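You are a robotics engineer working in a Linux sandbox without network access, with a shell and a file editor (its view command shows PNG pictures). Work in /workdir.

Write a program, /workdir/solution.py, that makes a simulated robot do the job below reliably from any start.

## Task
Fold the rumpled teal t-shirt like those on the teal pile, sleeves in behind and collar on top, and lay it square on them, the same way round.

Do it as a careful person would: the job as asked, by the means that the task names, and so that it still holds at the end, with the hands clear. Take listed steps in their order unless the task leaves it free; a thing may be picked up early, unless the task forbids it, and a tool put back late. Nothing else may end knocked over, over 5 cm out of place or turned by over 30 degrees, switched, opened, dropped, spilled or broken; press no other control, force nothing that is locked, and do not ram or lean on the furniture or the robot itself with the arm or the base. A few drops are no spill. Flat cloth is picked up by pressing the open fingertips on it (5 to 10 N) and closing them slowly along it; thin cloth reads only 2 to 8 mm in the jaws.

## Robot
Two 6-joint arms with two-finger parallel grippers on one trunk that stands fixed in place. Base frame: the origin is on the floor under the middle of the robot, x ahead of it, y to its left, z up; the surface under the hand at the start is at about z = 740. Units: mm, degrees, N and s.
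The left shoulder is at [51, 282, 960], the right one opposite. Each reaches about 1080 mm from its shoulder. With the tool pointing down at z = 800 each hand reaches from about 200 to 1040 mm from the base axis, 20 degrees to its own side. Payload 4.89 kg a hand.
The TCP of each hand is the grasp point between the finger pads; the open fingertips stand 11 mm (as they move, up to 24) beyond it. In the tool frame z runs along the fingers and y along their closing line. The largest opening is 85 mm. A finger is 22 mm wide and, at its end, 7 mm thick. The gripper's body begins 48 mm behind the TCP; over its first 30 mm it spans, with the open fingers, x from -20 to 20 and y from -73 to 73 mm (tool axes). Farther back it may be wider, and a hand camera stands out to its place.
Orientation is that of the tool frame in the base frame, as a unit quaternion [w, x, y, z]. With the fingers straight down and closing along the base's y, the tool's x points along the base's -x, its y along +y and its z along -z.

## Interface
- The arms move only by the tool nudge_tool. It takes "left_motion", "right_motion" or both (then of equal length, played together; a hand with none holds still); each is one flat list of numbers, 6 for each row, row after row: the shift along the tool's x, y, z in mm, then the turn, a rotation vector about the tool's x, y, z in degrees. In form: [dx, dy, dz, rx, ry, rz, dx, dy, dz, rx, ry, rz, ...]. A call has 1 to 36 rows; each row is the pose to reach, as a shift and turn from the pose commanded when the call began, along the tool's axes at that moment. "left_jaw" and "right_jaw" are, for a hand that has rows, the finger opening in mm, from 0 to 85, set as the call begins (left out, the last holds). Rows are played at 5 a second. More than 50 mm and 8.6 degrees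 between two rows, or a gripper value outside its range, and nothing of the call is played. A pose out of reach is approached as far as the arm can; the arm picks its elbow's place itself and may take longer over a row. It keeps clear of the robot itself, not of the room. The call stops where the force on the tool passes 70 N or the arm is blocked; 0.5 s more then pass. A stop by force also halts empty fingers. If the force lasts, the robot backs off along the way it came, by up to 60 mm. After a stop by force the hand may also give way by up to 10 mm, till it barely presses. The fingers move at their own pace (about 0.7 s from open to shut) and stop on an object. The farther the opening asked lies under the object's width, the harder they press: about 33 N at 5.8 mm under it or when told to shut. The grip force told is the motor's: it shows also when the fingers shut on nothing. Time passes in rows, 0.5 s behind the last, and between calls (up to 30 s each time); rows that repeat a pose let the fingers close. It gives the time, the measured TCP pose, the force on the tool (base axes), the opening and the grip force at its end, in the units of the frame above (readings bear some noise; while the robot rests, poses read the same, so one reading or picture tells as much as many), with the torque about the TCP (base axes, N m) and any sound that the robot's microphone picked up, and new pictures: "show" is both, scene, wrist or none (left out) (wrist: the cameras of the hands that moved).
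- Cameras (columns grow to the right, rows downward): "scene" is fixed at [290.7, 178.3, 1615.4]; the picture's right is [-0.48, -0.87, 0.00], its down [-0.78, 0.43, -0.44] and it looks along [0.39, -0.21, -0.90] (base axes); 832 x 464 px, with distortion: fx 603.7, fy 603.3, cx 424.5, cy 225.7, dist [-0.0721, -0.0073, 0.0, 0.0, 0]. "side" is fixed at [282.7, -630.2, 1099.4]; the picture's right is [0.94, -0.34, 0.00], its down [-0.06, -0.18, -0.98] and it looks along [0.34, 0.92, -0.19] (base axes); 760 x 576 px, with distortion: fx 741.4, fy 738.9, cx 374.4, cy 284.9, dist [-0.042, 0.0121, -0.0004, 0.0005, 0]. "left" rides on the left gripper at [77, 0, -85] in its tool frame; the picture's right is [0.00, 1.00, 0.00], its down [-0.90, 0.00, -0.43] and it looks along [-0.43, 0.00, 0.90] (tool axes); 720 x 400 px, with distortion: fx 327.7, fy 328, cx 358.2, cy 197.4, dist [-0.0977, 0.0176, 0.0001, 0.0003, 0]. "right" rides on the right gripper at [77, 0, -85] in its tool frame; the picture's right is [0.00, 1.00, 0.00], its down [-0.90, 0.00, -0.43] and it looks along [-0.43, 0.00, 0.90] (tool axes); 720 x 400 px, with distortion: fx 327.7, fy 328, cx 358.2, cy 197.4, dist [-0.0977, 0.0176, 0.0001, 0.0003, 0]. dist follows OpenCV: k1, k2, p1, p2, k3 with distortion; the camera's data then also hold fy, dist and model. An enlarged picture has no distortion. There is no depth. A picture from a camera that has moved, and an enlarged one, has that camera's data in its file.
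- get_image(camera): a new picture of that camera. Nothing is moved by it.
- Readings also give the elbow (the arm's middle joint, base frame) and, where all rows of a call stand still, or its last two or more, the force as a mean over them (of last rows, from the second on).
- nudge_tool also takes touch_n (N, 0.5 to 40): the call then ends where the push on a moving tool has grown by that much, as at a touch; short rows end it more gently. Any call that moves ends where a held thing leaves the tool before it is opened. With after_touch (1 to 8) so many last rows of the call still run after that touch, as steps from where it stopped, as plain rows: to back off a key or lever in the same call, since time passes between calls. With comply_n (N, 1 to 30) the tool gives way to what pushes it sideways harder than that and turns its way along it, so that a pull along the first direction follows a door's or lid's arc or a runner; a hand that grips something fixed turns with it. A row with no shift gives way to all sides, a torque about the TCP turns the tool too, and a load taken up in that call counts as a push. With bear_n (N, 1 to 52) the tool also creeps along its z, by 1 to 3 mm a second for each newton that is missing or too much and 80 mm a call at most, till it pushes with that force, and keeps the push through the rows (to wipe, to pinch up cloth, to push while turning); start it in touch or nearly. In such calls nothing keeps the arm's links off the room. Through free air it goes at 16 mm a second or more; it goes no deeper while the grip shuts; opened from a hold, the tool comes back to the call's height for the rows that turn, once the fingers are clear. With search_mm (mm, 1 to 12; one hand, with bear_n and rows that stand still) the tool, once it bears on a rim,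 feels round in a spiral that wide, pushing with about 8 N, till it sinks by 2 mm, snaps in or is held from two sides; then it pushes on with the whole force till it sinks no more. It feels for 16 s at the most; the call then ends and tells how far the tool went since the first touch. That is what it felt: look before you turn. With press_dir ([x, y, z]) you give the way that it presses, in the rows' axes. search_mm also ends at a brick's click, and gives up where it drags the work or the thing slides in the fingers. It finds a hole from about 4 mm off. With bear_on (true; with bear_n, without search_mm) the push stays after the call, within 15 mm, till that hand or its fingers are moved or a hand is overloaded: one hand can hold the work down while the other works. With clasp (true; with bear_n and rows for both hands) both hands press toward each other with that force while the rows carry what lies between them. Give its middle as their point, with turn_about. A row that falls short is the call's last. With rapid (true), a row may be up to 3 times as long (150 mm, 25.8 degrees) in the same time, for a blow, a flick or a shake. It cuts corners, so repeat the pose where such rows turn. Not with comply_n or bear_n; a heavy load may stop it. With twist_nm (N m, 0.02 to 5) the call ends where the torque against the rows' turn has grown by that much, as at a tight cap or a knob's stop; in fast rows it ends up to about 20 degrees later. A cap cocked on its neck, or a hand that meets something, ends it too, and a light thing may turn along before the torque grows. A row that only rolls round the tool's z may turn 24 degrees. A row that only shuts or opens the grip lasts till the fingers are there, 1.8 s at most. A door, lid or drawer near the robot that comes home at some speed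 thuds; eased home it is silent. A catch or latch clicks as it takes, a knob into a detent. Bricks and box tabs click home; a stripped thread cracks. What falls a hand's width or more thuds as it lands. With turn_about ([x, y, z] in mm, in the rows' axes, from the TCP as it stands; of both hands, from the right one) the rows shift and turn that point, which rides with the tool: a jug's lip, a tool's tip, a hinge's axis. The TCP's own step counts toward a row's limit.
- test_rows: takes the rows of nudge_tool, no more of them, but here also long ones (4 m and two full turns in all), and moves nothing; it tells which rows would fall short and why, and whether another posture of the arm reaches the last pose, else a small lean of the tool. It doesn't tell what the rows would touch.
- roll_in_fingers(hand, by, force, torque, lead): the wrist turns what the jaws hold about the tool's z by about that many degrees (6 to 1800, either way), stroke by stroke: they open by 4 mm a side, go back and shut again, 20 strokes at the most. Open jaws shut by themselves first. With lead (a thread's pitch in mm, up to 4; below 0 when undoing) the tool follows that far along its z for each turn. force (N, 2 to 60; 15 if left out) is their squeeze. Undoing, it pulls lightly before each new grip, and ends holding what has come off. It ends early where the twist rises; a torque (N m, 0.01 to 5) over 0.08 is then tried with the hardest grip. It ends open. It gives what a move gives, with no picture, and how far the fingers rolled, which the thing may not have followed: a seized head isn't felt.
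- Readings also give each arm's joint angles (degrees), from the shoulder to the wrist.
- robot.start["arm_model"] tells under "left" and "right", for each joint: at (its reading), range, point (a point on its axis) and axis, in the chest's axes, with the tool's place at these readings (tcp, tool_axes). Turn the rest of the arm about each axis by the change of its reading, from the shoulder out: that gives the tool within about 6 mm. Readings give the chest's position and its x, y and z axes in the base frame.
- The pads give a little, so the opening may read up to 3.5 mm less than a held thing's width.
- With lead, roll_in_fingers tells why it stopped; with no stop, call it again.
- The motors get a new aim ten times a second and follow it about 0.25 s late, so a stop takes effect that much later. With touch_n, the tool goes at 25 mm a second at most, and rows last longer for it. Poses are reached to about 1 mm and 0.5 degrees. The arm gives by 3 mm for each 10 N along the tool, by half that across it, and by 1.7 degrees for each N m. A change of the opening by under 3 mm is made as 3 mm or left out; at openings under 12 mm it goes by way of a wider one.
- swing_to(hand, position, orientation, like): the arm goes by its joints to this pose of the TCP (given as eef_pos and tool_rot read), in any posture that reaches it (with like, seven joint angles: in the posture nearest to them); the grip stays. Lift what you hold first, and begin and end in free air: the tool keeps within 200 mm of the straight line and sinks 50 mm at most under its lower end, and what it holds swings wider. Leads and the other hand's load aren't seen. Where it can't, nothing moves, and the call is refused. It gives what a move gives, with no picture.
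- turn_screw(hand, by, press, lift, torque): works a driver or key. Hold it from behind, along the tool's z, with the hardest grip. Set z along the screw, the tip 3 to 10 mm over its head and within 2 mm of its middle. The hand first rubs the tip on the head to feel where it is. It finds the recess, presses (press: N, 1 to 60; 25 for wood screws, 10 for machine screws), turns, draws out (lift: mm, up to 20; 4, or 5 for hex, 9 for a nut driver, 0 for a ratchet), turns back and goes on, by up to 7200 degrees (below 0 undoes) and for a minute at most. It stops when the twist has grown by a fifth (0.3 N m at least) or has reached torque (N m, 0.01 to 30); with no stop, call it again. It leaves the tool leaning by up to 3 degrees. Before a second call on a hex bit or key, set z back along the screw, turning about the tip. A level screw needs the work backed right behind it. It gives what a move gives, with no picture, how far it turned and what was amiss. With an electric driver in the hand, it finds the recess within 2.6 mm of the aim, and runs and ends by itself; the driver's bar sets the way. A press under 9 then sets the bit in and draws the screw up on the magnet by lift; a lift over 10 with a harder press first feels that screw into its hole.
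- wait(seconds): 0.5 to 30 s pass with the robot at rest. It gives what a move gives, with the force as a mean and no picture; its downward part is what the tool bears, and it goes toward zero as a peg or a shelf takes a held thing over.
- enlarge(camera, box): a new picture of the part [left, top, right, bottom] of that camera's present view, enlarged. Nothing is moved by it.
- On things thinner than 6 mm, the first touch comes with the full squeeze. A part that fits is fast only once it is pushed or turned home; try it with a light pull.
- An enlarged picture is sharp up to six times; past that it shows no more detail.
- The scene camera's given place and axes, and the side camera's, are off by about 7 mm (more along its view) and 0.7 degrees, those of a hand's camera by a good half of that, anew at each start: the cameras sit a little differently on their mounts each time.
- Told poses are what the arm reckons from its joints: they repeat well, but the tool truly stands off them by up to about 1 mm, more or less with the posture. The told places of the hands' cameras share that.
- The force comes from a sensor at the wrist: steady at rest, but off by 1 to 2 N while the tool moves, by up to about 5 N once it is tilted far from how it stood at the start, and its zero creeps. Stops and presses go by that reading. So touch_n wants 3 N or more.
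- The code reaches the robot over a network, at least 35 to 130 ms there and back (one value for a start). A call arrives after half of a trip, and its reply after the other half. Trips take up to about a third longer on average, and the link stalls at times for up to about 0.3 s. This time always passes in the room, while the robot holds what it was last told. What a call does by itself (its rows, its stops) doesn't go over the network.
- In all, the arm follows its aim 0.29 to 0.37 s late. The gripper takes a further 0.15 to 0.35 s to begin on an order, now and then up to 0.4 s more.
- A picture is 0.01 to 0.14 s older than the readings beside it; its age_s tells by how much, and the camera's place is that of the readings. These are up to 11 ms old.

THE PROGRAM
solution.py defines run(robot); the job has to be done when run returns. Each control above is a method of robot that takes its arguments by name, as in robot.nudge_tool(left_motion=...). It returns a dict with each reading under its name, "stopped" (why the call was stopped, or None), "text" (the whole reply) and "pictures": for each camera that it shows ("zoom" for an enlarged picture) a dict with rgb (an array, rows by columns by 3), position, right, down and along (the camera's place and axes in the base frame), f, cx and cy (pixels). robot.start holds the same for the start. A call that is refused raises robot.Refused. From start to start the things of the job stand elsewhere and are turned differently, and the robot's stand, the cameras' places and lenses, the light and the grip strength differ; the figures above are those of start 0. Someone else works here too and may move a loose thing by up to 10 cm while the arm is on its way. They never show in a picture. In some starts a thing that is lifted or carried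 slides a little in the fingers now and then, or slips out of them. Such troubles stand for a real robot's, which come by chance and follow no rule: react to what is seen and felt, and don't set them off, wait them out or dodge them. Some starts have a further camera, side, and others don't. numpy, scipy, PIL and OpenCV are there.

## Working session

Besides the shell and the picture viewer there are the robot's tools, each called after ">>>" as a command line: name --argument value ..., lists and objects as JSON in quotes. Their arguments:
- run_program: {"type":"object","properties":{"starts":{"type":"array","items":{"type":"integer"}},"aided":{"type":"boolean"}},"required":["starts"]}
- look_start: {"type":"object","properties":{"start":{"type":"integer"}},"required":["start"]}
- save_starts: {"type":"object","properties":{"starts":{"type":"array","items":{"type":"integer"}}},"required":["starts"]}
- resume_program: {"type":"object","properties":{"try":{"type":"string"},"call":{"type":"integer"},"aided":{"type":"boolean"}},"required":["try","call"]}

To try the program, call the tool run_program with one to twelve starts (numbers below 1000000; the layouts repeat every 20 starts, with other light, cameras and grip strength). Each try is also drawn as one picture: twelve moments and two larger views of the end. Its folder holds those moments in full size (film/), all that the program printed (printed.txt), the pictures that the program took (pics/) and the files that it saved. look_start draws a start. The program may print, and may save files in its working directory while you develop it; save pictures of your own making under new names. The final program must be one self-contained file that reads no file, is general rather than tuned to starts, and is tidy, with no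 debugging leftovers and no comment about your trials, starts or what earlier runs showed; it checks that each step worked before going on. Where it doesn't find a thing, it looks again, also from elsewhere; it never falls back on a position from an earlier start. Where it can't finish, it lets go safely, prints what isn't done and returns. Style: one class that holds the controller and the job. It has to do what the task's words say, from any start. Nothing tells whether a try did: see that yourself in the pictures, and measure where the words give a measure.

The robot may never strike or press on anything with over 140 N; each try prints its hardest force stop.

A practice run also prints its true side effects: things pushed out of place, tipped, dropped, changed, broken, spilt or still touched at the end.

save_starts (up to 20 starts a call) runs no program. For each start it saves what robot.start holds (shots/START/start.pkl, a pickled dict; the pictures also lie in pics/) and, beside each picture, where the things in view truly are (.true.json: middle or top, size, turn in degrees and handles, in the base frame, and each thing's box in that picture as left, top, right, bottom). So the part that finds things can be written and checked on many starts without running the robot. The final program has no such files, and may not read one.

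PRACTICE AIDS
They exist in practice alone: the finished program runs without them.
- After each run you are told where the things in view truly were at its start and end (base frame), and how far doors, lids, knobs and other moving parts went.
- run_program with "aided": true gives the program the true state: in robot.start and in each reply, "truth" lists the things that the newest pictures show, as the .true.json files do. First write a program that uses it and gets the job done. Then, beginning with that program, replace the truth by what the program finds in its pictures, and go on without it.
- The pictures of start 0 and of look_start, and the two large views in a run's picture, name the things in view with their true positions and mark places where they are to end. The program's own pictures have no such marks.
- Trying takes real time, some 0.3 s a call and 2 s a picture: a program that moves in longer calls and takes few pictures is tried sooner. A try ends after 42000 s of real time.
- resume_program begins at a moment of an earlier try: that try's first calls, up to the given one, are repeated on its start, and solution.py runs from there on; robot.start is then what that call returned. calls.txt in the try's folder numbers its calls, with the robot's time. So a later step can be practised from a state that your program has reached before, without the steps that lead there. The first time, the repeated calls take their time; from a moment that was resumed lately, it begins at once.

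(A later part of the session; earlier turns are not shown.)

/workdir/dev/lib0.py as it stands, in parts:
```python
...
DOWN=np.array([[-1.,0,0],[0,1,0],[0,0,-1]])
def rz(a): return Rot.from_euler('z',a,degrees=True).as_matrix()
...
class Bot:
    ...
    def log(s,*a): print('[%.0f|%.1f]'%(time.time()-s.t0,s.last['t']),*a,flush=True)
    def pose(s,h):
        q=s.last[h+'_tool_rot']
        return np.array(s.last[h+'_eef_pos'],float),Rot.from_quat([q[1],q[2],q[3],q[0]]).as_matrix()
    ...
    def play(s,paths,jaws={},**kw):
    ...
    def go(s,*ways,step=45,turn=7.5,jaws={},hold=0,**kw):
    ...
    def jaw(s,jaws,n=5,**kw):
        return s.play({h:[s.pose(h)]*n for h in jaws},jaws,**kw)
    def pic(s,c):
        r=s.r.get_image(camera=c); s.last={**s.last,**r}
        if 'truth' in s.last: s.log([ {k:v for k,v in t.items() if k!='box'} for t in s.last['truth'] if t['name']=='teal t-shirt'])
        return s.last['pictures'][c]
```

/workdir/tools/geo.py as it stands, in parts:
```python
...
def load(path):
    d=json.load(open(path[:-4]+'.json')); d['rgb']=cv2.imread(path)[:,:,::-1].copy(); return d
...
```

View /workdir/view/b.png

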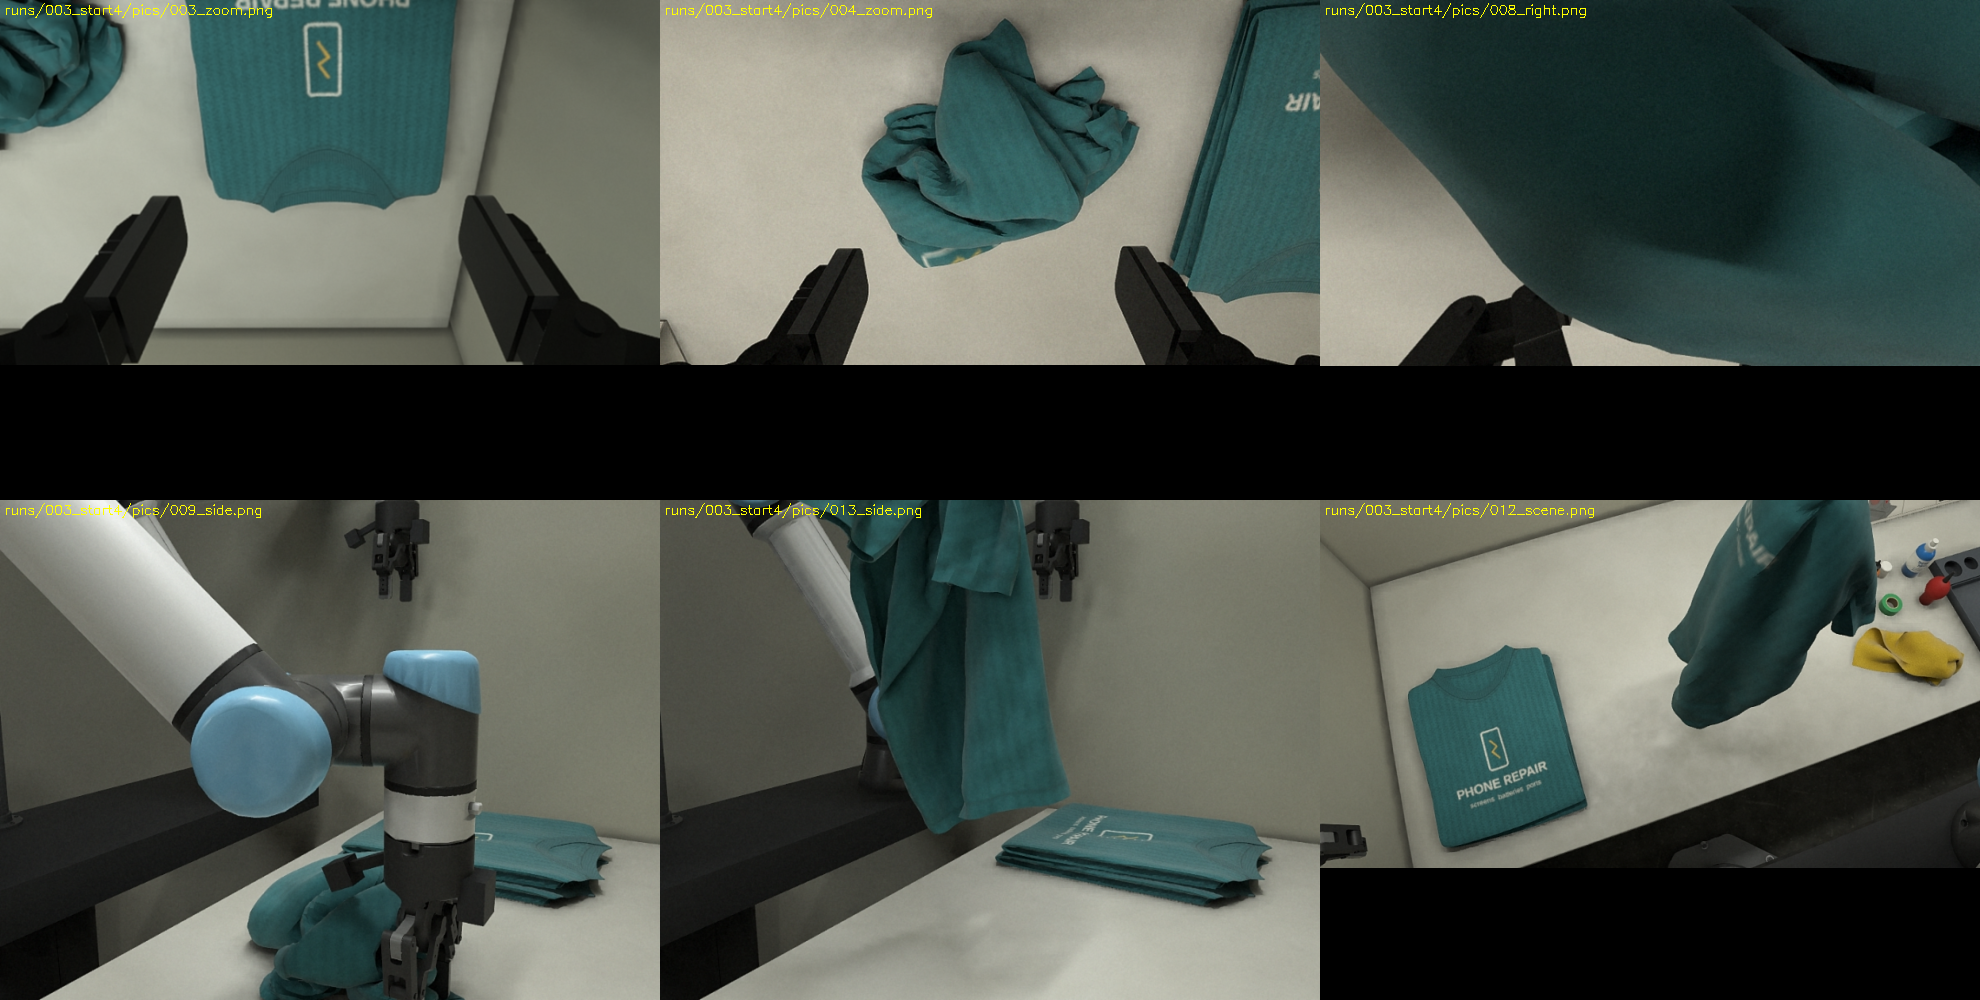

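View /workdir/runs/003_start4/film.png

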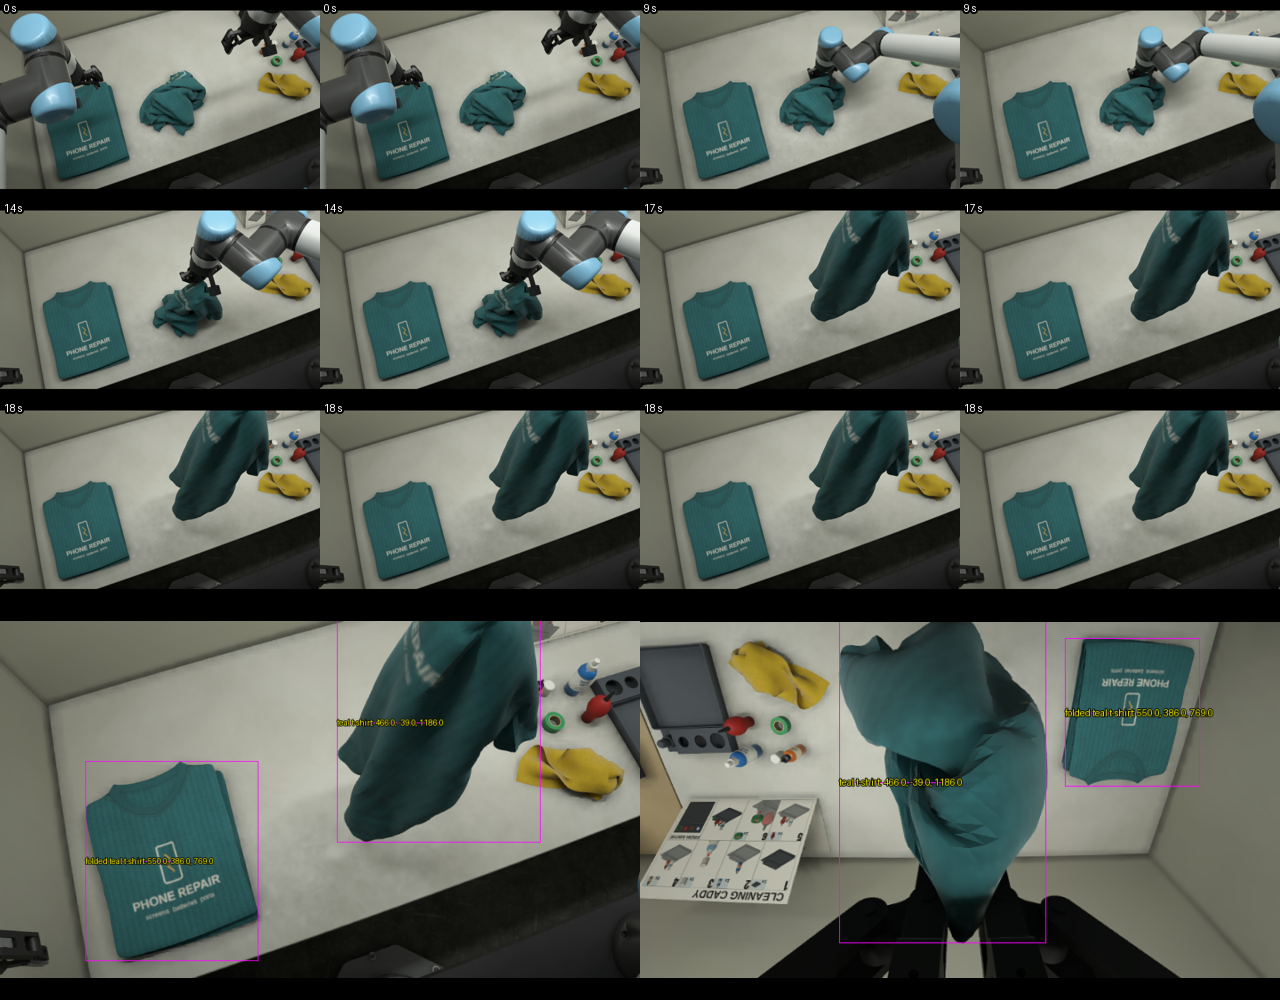

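```bash
which gcc cc g++ clang tcc as ld rustc go node java make llc; python3 - <<'E'
import pkgutil
print([m.name for m in pkgutil.iter_modules() if 'site-packages' in getattr(m.module_finder,'path','')])
E
lscpu | egrep 'Model name|Flags' | cut -c1-900; df -h /workdir | tail -1
```

```text
['OpenGL', 'PIL', 'absl', 'etils', 'fsspec', 'glfw', 'importlib_resources', 'mujoco', 'numpy', 'scipy', 'typing_extensions', 'zipp']
/dev/vda        252G  1.5G   80G   2% /which: no gcc in (/usr/local/sbin:/usr/local/bin:/usr/sbin:/usr/bin:/sbin:/bin)
which: no cc in (/usr/local/sbin:/usr/local/bin:/usr/sbin:/usr/bin:/sbin:/bin)
which: no g++ in (/usr/local/sbin:/usr/local/bin:/usr/sbin:/usr/bin:/sbin:/bin)
which: no clang in (/usr/local/sbin:/usr/local/bin:/usr/sbin:/usr/bin:/sbin:/bin)
which: no tcc in (/usr/local/sbin:/usr/local/bin:/usr/sbin:/usr/bin:/sbin:/bin)
which: no as in (/usr/local/sbin:/usr/local/bin:/usr/sbin:/usr/bin:/sbin:/bin)
which: no ld in (/usr/local/sbin:/usr/local/bin:/usr/sbin:/usr/bin:/sbin:/bin)
which: no rustc in (/usr/local/sbin:/usr/local/bin:/usr/sbin:/usr/bin:/sbin:/bin)
which: no go in (/usr/local/sbin:/usr/local/bin:/usr/sbin:/usr/bin:/sbin:/bin)
which: no node in (/usr/local/sbin:/usr/local/bin:/usr/sbin:/usr/bin:/sbin:/bin)
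which: no java in (/usr/local/sbin:/usr/local/bin:/usr/sbin:/usr/bin:/sbin:/bin)
which: no make in (/usr/local/sbin:/usr/local/bin:/usr/sbin:/usr/bin:/sbin:/bin)
which: no llc in (/usr/local/sbin:/usr/local/bin:/usr/sbin:/usr/bin:/sbin:/bin)
bash: lscpu: command not found
```

```bash
cd /workdir; cat >> dev/lib0.py <<'E'

BASE={'left':np.array([60.,420,960]),'right':np.array([60.,-420,960])}
SIDE={'left':-1,'right':1}
def arm(h,p,R):
    """wrist points and the stretch of the arm"""
    z=R[:,2]; W=np.array(p,float)-242*z; d=W-BASE[h]; r=np.hypot(d[0],d[1])
    psi=np.arctan2(d[1],d[0])-SIDE[h]*np.arcsin(min(1,134/r))
    n=np.array([-np.sin(psi),np.cos(psi),0]); a5=np.cross(z,n); a5/=np.linalg.norm(a5)
    W1=W-100*a5-SIDE[h]*134*n
    return dict(W=W,W1=W1,n=n,reach=np.linalg.norm(W1-BASE[h]),wall=max(W1[1]-SIDE[h]*60*n[1],W[1])+48)
def orient(h,p,tilt=0,yaw=0,az=None):
    d=np.array(p,float)-BASE[h]
    a=np.arctan2(d[1],d[0]) if az is None else np.radians(az)
    ax=np.array([np.sin(a),-np.cos(a),0])
    return Rot.from_rotvec(ax*np.radians(tilt)).as_matrix()@rz(yaw)@DOWN
def fit(h,p,yaw=0,lo=0,az=None):
    best=None
    for t in range(int(lo),121,3):
        R=orient(h,p,t,yaw,az); r=arm(h,p,R)['reach']
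        if r<795: return (np.array(p,float),R)
        if best is None or r<best[0]: best=(r,R)
    print('far',h,p,best[0]); return (np.array(p,float),best[1])
E
cat > solution.py <<'E'
import sys, os, re
sys.path.insert(0,'/workdir/dev')
from lib0 import *
class Late(Exception): pass
VAR={0:dict(),5:dict(w=25),7:dict(bear=True,w=50),8:dict(yaw=90),9:dict(top=True),18:dict(step=45),19:dict(yaw=90,w=25,top=True),
     20:dict(air=True),25:dict(air=True,w=60),27:dict(step=130,w=30),28:dict(yaw=90,w=60,probe=True),29:dict(top=True,w=50,sleeve=True)}
def run(robot):
    k=int(re.findall(r'\d+',os.getcwd())[-1]); V=dict(w=40,bear=False,yaw=0,top=False,step=85,air=False,probe=False,sleeve=False); V.update(VAR[k])
    f='/workdir/dev/t0'
    if not os.path.exists(f): open(f,'w').write(str(time.time()))
    t0=float(open(f).read()); print('begun after',time.time()-t0,V)
    b=Bot(robot); play=b.play
    def guarded(*a,**kw):
        if time.time()-t0>4500: raise Late()
        return play(*a,**kw)
    b.play=guarded
    try: job(b,robot,V)
    except Late: print('late')
def job(b,robot,V):
    S=dict(step=V['step'],turn=V['step']/6,rapid=V['step']>48); F=dict(step=110,turn=18,rapid=True)
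    state={}
    def truth():
        for t in b.last.get('truth',[]):
            if t['name']=='teal t-shirt': state.update(t)
        b.log('T',state['own_corners'],state['neck'],state['lies_open'])
        return np.array(state['own_corners'])
    truth()
    def pinch(h,p,yaw,extra={}):
        w=V['w']; z=740+{25:24,30:23.5,40:23,50:21.5,60:19.5}[w]
        P=fit(h,(p[0],p[1],z),yaw); up=(P[0]+[0,0,70],P[1])
        b.go({h:up,**extra},{h:(P[0]+[0,0,12],P[1])},{h:P},jaws={h:w},hold=1,show='both',**F)
        if V['bear']: b.jaw({h:0},n=4,bear_n=6,show='both')
        else: b.jaw({h:0},n=4,show='both')
    def side(h,p):
        d=np.array(p)-BASE[h]; return orient(h,p,55,np.degrees(np.arctan2(d[1],d[0])))
    def airgrab(h,p):
        p=np.array(p,float); R=side(h,p); back=R[:,2]*[1,1,0]
        b.go({h:(p-back*200,R)},jaws={h:85},show='both',**F)
        C=truth(); p=C[np.argmin(np.linalg.norm(C-p,axis=1))]+[0,0,15]
        b.go({h:(p+back*8,R)},show='both')
        b.jaw({h:0},n=4,show='both')
    if V['probe']:
        b.go({'left':((600,330,830),DOWN)},jaws={'left':0})
        b.go({'left':((600,330,780),DOWN)},touch_n=10,step=10,hold=0); b.jaw({'left':0},n=3); print(b.last['text'])
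        p=b.pose('left')[0]; b.go({'left':(p+[-20,0,0],DOWN)},step=5,show='both'); print(b.last['truth'])
        b.go({'left':((800,200,860),DOWN)},{'left':((800,200,775),DOWN)})
        b.go({'left':((800,200,740),DOWN)},touch_n=8,step=5); b.jaw({'left':0},n=3)
        for w in (20,40,60,85):
            b.go({'left':((800,200,775),DOWN)},jaws={'left':w},hold=3)
            b.go({'left':((800,200,740),DOWN)},touch_n=8,step=5); b.jaw({'left':w},n=3)
        b.go({'left':((800,200,1000),DOWN)})
    L0=(430,330,1050); lookL=(np.array(L0,float),orient('left',L0,45,-45,az=-50))
    R0=(430,-420,1050); lookR=(np.array(R0,float),orient('right',R0,45,45,az=50))
    g=np.array(state['centre'] if V['top'] else state['neck'],float); g[2]=800 if V['top'] else 772
    b.go({'right':((g[0],g[1],900),DOWN),'left':lookL},jaws={'right':45})
    b.go({'right':(g,DOWN)}); b.jaw({'right':0},n=4)
    if V['air']:
        b.go({'right':fit('right',(g[0],g[1],1000))},{'right':fit('right',(600,-60,1520),30,60)},hold=3,show='both',**S); C=truth(); b.pic('side'); b.pic('left')
        airgrab('left',C[2+np.argmin(np.linalg.norm(C[2:,:2]-[60,420],axis=1))])
        b.go({'right':fit('right',(600,-250,1400),0,20),'left':fit('left',(600,50,1400),-30,55)},**S)
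        b.go({'right':fit('right',(450,-420,1300),0,10)},jaws={'right':85},step=40)
        b.go({'left':fit('left',(600,0,1730),-30,90),'right':lookR},hold=4,show='both',**S); C=truth(); b.pic('side')
        p=b.pose('left')[0]; i=2+np.argmin(C[2:,2]); ell=np.linalg.norm(C[i]-p)
        airgrab('right',C[i])
        b.go({'right':fit('right',(560,-60-ell*.48,1520),30,60),'left':fit('left',(560,-60+ell*.48,1520),-30,60)},hold=3,show='both',**S); truth(); b.pic('side')
        b.go({'right':fit('right',(330,-60-ell*.48,1150),30,20),'left':fit('left',(330,-60+ell*.48,1150),-30,20)},
             {'right':fit('right',(960,-60-ell*.48,830),0,20),'left':fit('left',(960,-60+ell*.48,830),0,20)},show='both',**S); truth(); b.pic('side')
        b.jaw({'left':60,'right':60},n=3)
        b.go({'right':((600,-250,1150),DOWN),'left':((600,150,1150),DOWN)},show='both',**F); truth()
        b.go({'right':((500,-500,1150),DOWN),'left':((550,380,1150),DOWN)},show='both',**F); truth(); b.pic('side')
        return
    b.go({'right':fit('right',(g[0],g[1],1000))},{'right':fit('right',(600,60,1560),30,60)},hold=2,show='both',**S); C=truth(); b.pic('left'); b.pic('side')
    low=C[:,2].min()-25; z=1560-(low-740)
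    b.go({'right':fit('right',(600,60,z),30,30)},{'right':fit('right',(560,-260,z-280),0,10),'left':((540,200,1020),DOWN)},show='both',**S); C=truth()
    i=np.argmax(C[:,1]-3*(C[:,2]-740)); pinch('left',C[i]+[0,-22,0],V['yaw']*-1)
    p=b.pose('left')[0]
    b.go({'right':fit('right',(560,-150,1000)),'left':(p+[0,0,150],None)},**S)
    b.go({'right':(b.pose('right')[0]+[0,0,1],None)},{'right':((500,-380,1100),DOWN)},jaws={'right':70},step=45)
    b.go({'left':fit('left',(600,0,1200),0,20),'right':lookR},{'left':fit('left',(600,-120,1700),-35,80)},hold=3,show='both',**S); C=truth(); b.pic('side')
    p=b.pose('left')[0]; j=np.argmin(C[:,2]); ell=np.linalg.norm(C[j]-p); z=min(1700,740+ell+25); b.log('held',i,'lowest',j,'length',ell)
    b.go({'left':fit('left',(600,-120,z),-35,70)},{'left':fit('left',(580,200,z-280),-20,30),'right':((540,-260,1020),DOWN)},show='both',**S); C=truth()
    j=np.argmin(C[:,1]+3*(C[:,2]-740)); pinch('right',C[j]+[0,22,0],V['yaw'])
    e=(ell-20)*.48
    b.go({'right':fit('right',(600,-60-e,1380),0,20),'left':fit('left',(600,-60+e,1380),0,30,az=20)},hold=3,show='both',**S); truth(); b.pic('side')
    b.go({'right':fit('right',(480,-60-e,1250),0,20),'left':fit('left',(480,-60+e,1250),0,30,az=20)},
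         {'right':fit('right',(950,-60-e,880),0,20),'left':fit('left',(950,-60+e,880),0,20)},show='both',**S); truth(); b.pic('side')
    robot.enlarge(camera='scene',box=[0,0,416,464]); robot.enlarge(camera='scene',box=[416,0,832,464])
E
cat > dev/mock0.py <<'E'
import sys,os,pickle,json,runpy
sys.path.insert(0,'/workdir/dev')
from lib0 import *
class M:
    def __init__(s):
        s.start=pickle.load(open('/workdir/shots/0/start.pkl','rb')); s.start['truth']=json.load(open('/workdir/shots/0/pics/000_scene.true.json'))['things']
        s.d=dict(s.start); s.d['t']=0
    def nudge_tool(s,**k):
        n=0
        for h in H:
            if h+'_motion' in k:
                q=s.d[h+'_tool_rot']; R0=Rot.from_quat([*q[1:],q[0]]).as_matrix(); p0=np.array(s.d[h+'_eef_pos']); pp,RR=p0,R0
                rows=np.reshape(k[h+'_motion'],(-1,6)); n=len(rows); m=3 if k.get('rapid') else 1
                for r in rows:
                    p=p0+R0@r[:3]; R=R0@Rot.from_rotvec(r[3:],degrees=True).as_matrix()
                    assert np.linalg.norm(p-pp)<50*m and np.degrees(Rot.from_matrix(RR.T@R).magnitude())<8.6*m
                    a=arm(h,p,R); pp,RR=p,R
                    if a['reach']>815 or (h=='left' and a['wall']>615) or a['W1'][2]<810: print('   !!',h,p.round(),round(a['reach']),round(a['wall']),a['W1'].round())
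                q=Rot.from_matrix(R).as_quat(); s.d[h+'_eef_pos']=p.round(1).tolist(); s.d[h+'_tool_rot']=[q[3],*q[:3]]
        s.d['t']+=n*.2+.6
        hi=max(H,key=lambda h:s.d[h+'_eef_pos'][2]); p=np.array(s.d[hi+'_eef_pos'])
        if p[2]>1450: s.d['truth']=[dict(s.d['truth'][0],own_corners=[(p-[0,0,d]).tolist() for d in (570,560,300 if p[2]<1600 else 830,310)])]
        elif s.d['t']>8: s.d['truth']=[dict(s.d['truth'][0],own_corners=[[600,60,742],[600,0,742],[600,-120,742],[600,0,900]])]
        return dict(s.d)
    def get_image(s,camera): return {'pictures':{camera:None}}
    def enlarge(s,**k): return {}
runpy.run_path('/workdir/solution.py')['run'](M())
E
for k in 0 20 28; do mkdir -p /tmp/m_start$k; (cd /tmp/m_start$k; python3 /workdir/dev/mock0.py | grep -v '^[a-z_ ]*:' | grep -v ' T ' | cut -c1-170 | egrep '!!|far|Error|begun' ; python3 /workdir/dev/mock0.py | tail -2 | cut -c1-100); done; rm dev/t0
```

```text
begun after 6.914138793945312e-05 {'w': 40, 'bear': False, 'yaw': 0, 'top': False, 'step': 85, 'air': False, 'probe': False, 'sleeve': False}
[0|31.8] T [[600, 60, 742], [600, 0, 742], [600, -120, 742], [600, 0, 900]] [776.0, -69.0, 742.0] 0.
[0|31.8] [{'name': 'teal t-shirt', 'centre': [675.0, -2.0, 779.0], 'corners': [[806.0, -63.0, 743.0]
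begun after 0.6423697471618652 {'w': 40, 'bear': False, 'yaw': 0, 'top': False, 'step': 85, 'air': True, 'probe': False, 'sleeve': False}
[0|33.0] T [[600, 60, 742], [600, 0, 742], [600, -120, 742], [600, 0, 900]] [776.0, -69.0, 742.0] 0.
[0|33.0] [{'name': 'teal t-shirt', 'centre': [675.0, -2.0, 779.0], 'corners': [[806.0, -63.0, 743.0]
begun after 1.2373886108398438 {'w': 60, 'bear': False, 'yaw': 90, 'top': False, 'step': 85, 'air': False, 'probe': True, 'sleeve': False}
[0|64.8] T [[600, 60, 742], [600, 0, 742], [600, -120, 742], [600, 0, 900]] [776.0, -69.0, 742.0] 0.
[0|64.8] [{'name': 'teal t-shirt', 'centre': [675.0, -2.0, 779.0], 'corners': [[806.0, -63.0, 743.0]
```

```bash
cd /workdir; ls . dev runs; rm -f dev/t0; head -8 solution.py
```

```text
.:
dev
pics
runs
shots
solution.py
start0
tools
view

dev:
__pycache__
lib0.py
mock0.py

runs:
002_start4
003_start4
import sys, os, re
sys.path.insert(0,'/workdir/dev')
from lib0 import *
class Late(Exception): pass
VAR={0:dict(),5:dict(w=25),7:dict(bear=True,w=50),8:dict(yaw=90),9:dict(top=True),18:dict(step=45),19:dict(yaw=90,w=25,top=True),
     20:dict(air=True),25:dict(air=True,w=60),27:dict(step=130,w=30),28:dict(yaw=90,w=60,probe=True),29:dict(top=True,w=50,sleeve=True)}
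def run(robot):
    k=int(re.findall(r'\d+',os.getcwd())[-1]); V=dict(w=40,bear=False,yaw=0,top=False,step=85,air=False,probe=False,sleeve=False); V.update(VAR[k])
```

>>> run_program --starts '[0,20,5,7,8,9,18,19,25,27,28,29]' --aided true

```text
start 0: the program ran to its end; ended at 47 s after 22 calls; force stops 0; side effects: shirt is still touched; picture: runs/004_start0/film.png
truly, at the start (base frame, mm): teal t-shirt middle [675.0, -2.0, 779.0], its own corners (two of the hem, then the upper outer ends) [[587.0, 97.0, 742.0], [644.0, 37.0, 742.0], [631.0, -55.0, 741.0], [664.0, 143.0, 741.0]], the middle of its top edge [776.0, -69.0, 742.0], 14% lying open; folded teal t-shirt middle [650.0, 386.0, 769.0], turned -89.0 degrees; folded teal t-shirt middle [656.0, 378.0, 749.0], turned -91.0 degrees
truly, at the end (base frame, mm): teal t-shirt middle [910.0, -100.0, 785.0], its own corners (two of the hem, then the upper outer ends) [[968.0, 279.0, 840.0], [754.0, 23.0, 742.0], [954.0, -408.0, 839.0], [798.0, -113.0, 741.0]], the middle of its top edge [930.0, -357.0, 840.0], 29% lying open; orange remover bottle middle [730.0, -470.0, 790.0], turned -90.0 degrees; leaflet middle [969.0, -660.0, 873.0], turned -90.0 degrees; blue spray bottle middle [730.0, -600.0, 799.0], turned -90.0 degrees; green tape roll middle [662.0, -505.0, 749.0], turned -90.0 degrees; folded teal t-shirt middle [650.0, 386.0, 769.0], turned -89.0 degrees; folded teal t-shirt middle [656.0, 378.0, 749.0], turned -91.0 degrees; red dust blower middle [650.0, -595.0, 800.0], turned -90.0 degrees; yellow cloth middle [528.0, -504.0, 762.0], its own corners [[473.0, -500.0, 741.0], [504.0, -613.0, 741.0], [477.0, -513.0, 794.0], [563.0, -360.0, 741.0]], 26% lying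 open
w6.5 r p[500.8, -378.0, 1099.2] F[-0.2, 0.5, -1.4] w70.0 stop=None
[1750|31.8] l p[601.9, -122.0, 1700.5] F[2.8, -0.7, -4.7] w6.1 r p[429.9, -419.7, 1051.0] F[2.1, 1.7, 1.6] w70.0 stop=None
[1750|31.8] T [[634.0, -146.0, 1710.0], [720.0, -158.0, 1315.0], [631.0, -122.0, 979.0], [677.0, -106.0, 1206.0]] [628.0, -147.0, 1062.0] 0.07
[1758|31.8] [{'name': 'teal t-shirt', 'centre': [629.0, -124.0, 1305.0], 'corners': [[730.0, -158.0, 1347.0], [635.0, -24.0, 1004.0], [533.0, -97.0, 1032.0], [629.0, -219.0, 1100.0]], 'top_z': 1725.0, 'own_corners': [[634.0, -146.0, 1710.0], [721.0, -167.0, 1316.0], [639.0, -116.0, 980.0], [683.0, -107.0, 1206.0]], 'lies_open': 0.07, 'neck': [630.0, -141.0, 1062.0]}]
[1758|31.8] held 0 lowest 2 length 722.0866014544239
[1872|34.9] l p[579.5, 199.5, 1206.1] F[0.7, 0.0, -2.3] w6.1 r p[540.4, -260.1, 1019.9] F[0.3, 0.7, -1.2] w70.0 stop=None
[1872|34.9] T [[603.0, 194.0, 1170.0], [650.0, 213.0, 792.0], [622.0, -147.0, 741.0], [600.0, 110.0, 741.0]] [597.0, -117.0, 765.0] 0.19
[1968|37.1] l p[579.5, 199.2, 1205.7] F[0.9, 0.1, -2.5] w6.1 r p[622.7, -124.4, 766.9] F[-0.8, 2.1, 7.9] w40.8 stop=None
[2148|40.3] l p[579.4, 199.2, 1205.7] F[0.6, 0.2, -2.5] w6.1 r p[623.5, -124.9, 768.9] F[0.1, -0.7, 10.0] w3.1 stop=None
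[2268|43.3] l p[600.4, 277.2, 1380.2] F[0.8, -2.2, -2.3] w6.1 r p[601.8, -395.4, 1374.9] F[0.6, 4.1, -1.7] w2.7 stop=None
[2268|43.3] T [[626.0, 285.0, 1344.0], [602.0, 26.0, 1061.0], [608.0, -403.0, 1336.0], [621.0, -116.0, 1061.0]] [585.0, -354.0, 1333.0] 0.14
[2275|43.3] [{'name': 'teal t-shirt', 'centre': [599.0, -95.0, 1258.0], 'corners': [[611.0, -427.0, 1349.0], [640.0, 295.0, 1349.0], [588.0, 284.0, 1348.0], [583.0, -414.0, 1345.0]], 'top_z': 1381.0, 'own_corners': [[626.0, 285.0, 1344.0], [604.0, 25.0, 1061.0], [608.0, -403.0, 1336.0], [621.0, -117.0, 1061.0]], 'lies_open': 0.15, 'neck': [584.0, -355.0, 1333.0]}]
[2396|46.4] l p[948.1, 279.4, 881.5] F[0.2, -2.0, -1.1] w6.1 r p[947.7, -400.3, 880.3] F[0.6, 2.1, -0.3] w2.7 stop=None
[2396|46.4] T [[968.0, 279.0, 841.0], [754.0, 23.0, 742.0], [954.0, -408.0, 840.0], [798.0, -113.0, 741.0]] [929.0, -358.0, 842.0] 0.28
[2406|46.4] [{'name': 'teal t-shirt', 'centre': [910.0, -100.0, 784.0], 'corners': [[957.0, -432.0, 851.0], [982.0, 290.0, 839.0], [932.0, 280.0, 848.0], [846.0, -378.0, 749.0]], 'top_z': 878.0, 'own_corners': [[969.0, 280.0, 839.0], [754.0, 23.0, 742.0], [955.0, -408.0, 839.0], [798.0, -113.0, 741.0]], 'lies_open': 0.29, 'neck': [931.0, -357.0, 840.0]}]

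start 20: the program ran to its end; ended at 50 s after 24 calls; force stops 0; side effects: none; picture: runs/004_start20/film.png
truly, at the start (base frame, mm): teal t-shirt middle [675.0, -2.0, 779.0], its own corners (two of the hem, then the upper outer ends) [[587.0, 97.0, 742.0], [644.0, 37.0, 742.0], [631.0, -55.0, 741.0], [664.0, 143.0, 741.0]], the middle of its top edge [776.0, -69.0, 742.0], 14% lying open; folded teal t-shirt middle [650.0, 386.0, 769.0], turned -89.0 degrees; folded teal t-shirt middle [656.0, 378.0, 749.0], turned -91.0 degrees; orange remover bottle middle [730.0, -470.0, 790.0], turned -90.0 degrees; green tape roll middle [662.0, -505.0, 749.0], turned -90.0 degrees; yellow cloth middle [528.0, -504.0, 762.0], its own corners [[473.0, -500.0, 741.0], [504.0, -613.0, 741.0], [477.0, -513.0, 794.0], [563.0, -360.0, 741.0]], 26% lying open; red dust blower middle [650.0, -595.0, 800.0], turned -90.0 degrees; blue spray bottle middle [730.0, -600.0, 799.0], turned -90.0 degrees
truly, at the end (base frame, mm): teal t-shirt middle [845.0, -63.0, 747.0], its own corners (two of the hem, then the upper outer ends) [[656.0, 145.0, 741.0], [583.0, -292.0, 742.0], [1019.0, -399.0, 750.0], [981.0, 259.0, 755.0]], the middle of its top edge [927.0, -67.0, 742.0], 72% lying open; yellow cloth middle [528.0, -504.0, 762.0], its own corners [[473.0, -500.0, 741.0], [504.0, -613.0, 741.0], [477.0, -513.0, 794.0], [563.0, -360.0, 741.0]], 26% lying open; folded teal t-shirt middle [650.0, 386.0, 769.0], turned -89.0 degrees; red dust blower middle [650.0, -595.0, 800.0], turned -90.0 degrees; folded teal t-shirt middle [656.0, 378.0, 749.0], turned -91.0 degrees; green tape roll middle [662.0, -505.0, 749.0], turned -90.0 degrees; orange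 remover bottle middle [730.0, -470.0, 790.0], turned -90.0 degrees; blue spray bottle middle [730.0, -600.0, 799.0], turned -90.0 degrees
3.0, 0.0, 1427.0] 0.1
[1530|26.9] l p[600.1, 1.3, 1730.5] F[0.0, 1.2, -1.1] w3.6 r p[582.9, -91.8, 1114.1] F[-0.3, 1.6, 0.3] w84.8 stop=None
[1860|34.2] l p[599.9, 1.1, 1730.5] F[-0.2, 1.2, -1.1] w3.6 r p[582.6, -92.3, 1114.4] F[0.0, 1.8, 0.3] w3.1 stop=None
[1978|36.8] l p[560.1, 247.0, 1520.4] F[-0.5, 0.1, -0.2] w3.6 r p[560.3, -367.9, 1517.8] F[-1.1, 2.2, 0.0] w3.1 stop=None
[1978|36.8] T [[609.0, 164.0, 1009.0], [570.0, -303.0, 1004.0], [563.0, -372.0, 1506.0], [576.0, 243.0, 1505.0]] [576.0, -68.0, 1380.0] 0.15
[1984|36.8] [{'name': 'teal t-shirt', 'centre': [569.0, -65.0, 1334.0], 'corners': [[610.0, -367.0, 1497.0], [612.0, 252.0, 1506.0], [564.0, 247.0, 1504.0], [546.0, -376.0, 1509.0]], 'top_z': 1543.0, 'own_corners': [[589.0, 167.0, 1008.0], [561.0, -302.0, 1004.0], [563.0, -372.0, 1506.0], [576.0, 243.0, 1505.0]], 'lies_open': 0.15, 'neck': [575.0, -68.0, 1380.0]}]
[2202|41.5] l p[962.8, 249.9, 831.7] F[-0.3, 0.0, 0.2] w3.6 r p[960.2, -368.7, 831.5] F[-0.6, 1.2, -0.4] w3.1 stop=None
[2202|41.5] T [[656.0, 145.0, 741.0], [583.0, -292.0, 742.0], [952.0, -369.0, 820.0], [965.0, 249.0, 809.0]] [929.0, -67.0, 742.0] 0.67
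[2208|41.5] [{'name': 'teal t-shirt', 'centre': [840.0, -63.0, 763.0], 'corners': [[1000.0, 252.0, 827.0], [593.0, 180.0, 751.0], [542.0, -306.0, 753.0], [983.0, -377.0, 782.0]], 'top_z': 860.0, 'own_corners': [[656.0, 145.0, 741.0], [583.0, -292.0, 742.0], [952.0, -369.0, 820.0], [965.0, 249.0, 809.0]], 'lies_open': 0.67, 'neck': [929.0, -67.0, 742.0]}]
[2263|44.7] l p[962.8, 250.1, 831.7] F[-0.5, 0.4, 0.7] w60.4 r p[959.3, -369.4, 830.1] F[-0.3, 1.1, -0.1] w60.8 stop=None
[2270|47.3] l p[602.7, 148.7, 1150.5] F[0.0, 0.2, 0.7] w60.4 r p[601.6, -249.0, 1151.9] F[0.0, 0.1, -0.3] w60.8 stop=None
[2270|47.3] T [[656.0, 145.0, 741.0], [583.0, -292.0, 742.0], [1019.0, -399.0, 750.0], [981.0, 259.0, 755.0]] [927.0, -67.0, 742.0] 0.72
[2277|49.6] l p[548.4, 379.9, 1150.2] F[0.6, 0.2, 0.4] w60.4 r p[499.9, -499.7, 1149.5] F[0.2, 0.6, 0.1] w60.8 stop=None
[2277|49.6] T [[656.0, 145.0, 741.0], [583.0, -292.0, 742.0], [1019.0, -399.0, 750.0], [981.0, 259.0, 755.0]] [927.0, -67.0, 742.0] 0.72
[2279|49.6] [{'name': 'teal t-shirt', 'centre': [845.0, -63.0, 747.0], 'corners': [[1016.0, 253.0, 742.0], [593.0, 180.0, 751.0], [542.0, -306.0, 753.0], [1012.0, -409.0, 750.0]], 'top_z': 776.0, 'own_corners': [[656.0, 145.0, 741.0], [583.0, -292.0, 742.0], [1019.0, -399.0, 750.0], [981.0, 259.0, 755.0]], 'lies_open': 0.72, 'neck': [927.0, -67.0, 742.0]}]

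start 5: the program ran to its end; ended at 43 s after 22 calls; force stops 0; side effects: shirt is still touched; picture: runs/004_start5/film.png
truly, at the start (base frame, mm): teal t-shirt middle [593.0, -7.0, 779.0], its own corners (two of the hem, then the upper outer ends) [[461.0, 0.0, 742.0], [543.0, -2.0, 742.0], [600.0, -76.0, 741.0], [482.0, 87.0, 741.0]], the middle of its top edge [712.0, 17.0, 742.0], 14% lying open; folded teal t-shirt middle [650.0, 386.0, 769.0], turned -89.0 degrees; folded teal t-shirt middle [656.0, 378.0, 749.0], turned -91.0 degrees; orange remover bottle middle [730.0, -470.0, 790.0], turned -90.0 degrees; yellow cloth middle [528.0, -504.0, 762.0], its own corners [[473.0, -500.0, 741.0], [504.0, -613.0, 741.0], [477.0, -513.0, 794.0], [563.0, -360.0, 741.0]], 26% lying open
truly, at the end (base frame, mm): teal t-shirt middle [655.0, 154.0, 775.0], its own corners (two of the hem, then the upper outer ends) [[966.0, 313.0, 859.0], [555.0, 286.0, 800.0], [600.0, -63.0, 741.0], [569.0, 212.0, 741.0]], the middle of its top edge [547.0, -48.0, 742.0], 31% lying open; leaflet middle [969.0, -660.0, 873.0], turned -90.0 degrees; orange remover bottle middle [730.0, -470.0, 790.0], turned -90.0 degrees; blue spray bottle middle [730.0, -600.0, 799.0], turned -90.0 degrees; folded teal t-shirt middle [650.0, 386.0, 769.0], turned -89.0 degrees; folded teal t-shirt middle [656.0, 378.0, 749.0], turned -91.0 degrees; yellow cloth middle [528.0, -504.0, 762.0], its own corners [[473.0, -500.0, 741.0], [504.0, -613.0, 741.0], [477.0, -513.0, 794.0], [563.0, -360.0, 741.0]], 26% lying open
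29.8] l p[602.6, -121.0, 1699.6] F[3.2, 1.3, -1.8] w1.1 r p[430.9, -419.2, 1050.1] F[-0.4, 0.4, 0.7] w70.7 stop=None
[1640|29.8] T [[626.0, -130.0, 1709.0], [564.0, -132.0, 1254.0], [601.0, -178.0, 925.0], [593.0, -125.0, 1181.0]] [523.0, -180.0, 1029.0] 0.07
[1646|29.8] [{'name': 'teal t-shirt', 'centre': [623.0, -153.0, 1261.0], 'corners': [[710.0, -107.0, 1215.0], [590.0, -61.0, 1162.0], [525.0, -203.0, 1021.0], [658.0, -240.0, 991.0]], 'top_z': 1718.0, 'own_corners': [[626.0, -130.0, 1709.0], [564.0, -136.0, 1254.0], [600.0, -182.0, 926.0], [592.0, -128.0, 1181.0]], 'lies_open': 0.07, 'neck': [524.0, -185.0, 1029.0]}]
[1646|29.8] held 0 lowest 2 length 776.6960280573088
[1744|32.8] l p[580.0, 200.9, 1261.8] F[0.8, 0.0, -0.4] w1.1 r p[539.8, -260.4, 1019.9] F[0.3, 0.3, 0.3] w70.7 stop=None
[1744|32.8] T [[603.0, 203.0, 1244.0], [537.0, 239.0, 781.0], [602.0, -137.0, 741.0], [570.0, 143.0, 741.0]] [549.0, -130.0, 742.0] 0.19
[1836|34.8] l p[579.9, 200.9, 1262.0] F[0.9, 0.3, -0.4] w1.1 r p[603.8, -112.5, 772.2] F[-2.1, -1.4, 16.4] w25.1 stop=None
[1989|37.0] l p[579.9, 201.0, 1262.0] F[0.8, 0.4, -0.3] w1.1 r p[604.3, -112.5, 771.3] F[0.0, -1.1, 13.6] w0.0 stop=None
[2061|38.4] l p[587.2, 235.4, 1301.7] F[0.9, 0.2, -0.8] w1.1 r p[604.3, -218.0, 970.3] F[-0.3, 0.1, 0.5] w0.0 stop=stopped in row 4 (right hand): the held thing left the tool; the commanded pose is now the measured one
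[2061|38.4] T [[608.0, 241.0, 1284.0], [545.0, 262.0, 817.0], [600.0, -70.0, 741.0], [574.0, 224.0, 747.0]] [547.0, -55.0, 742.0] 0.18
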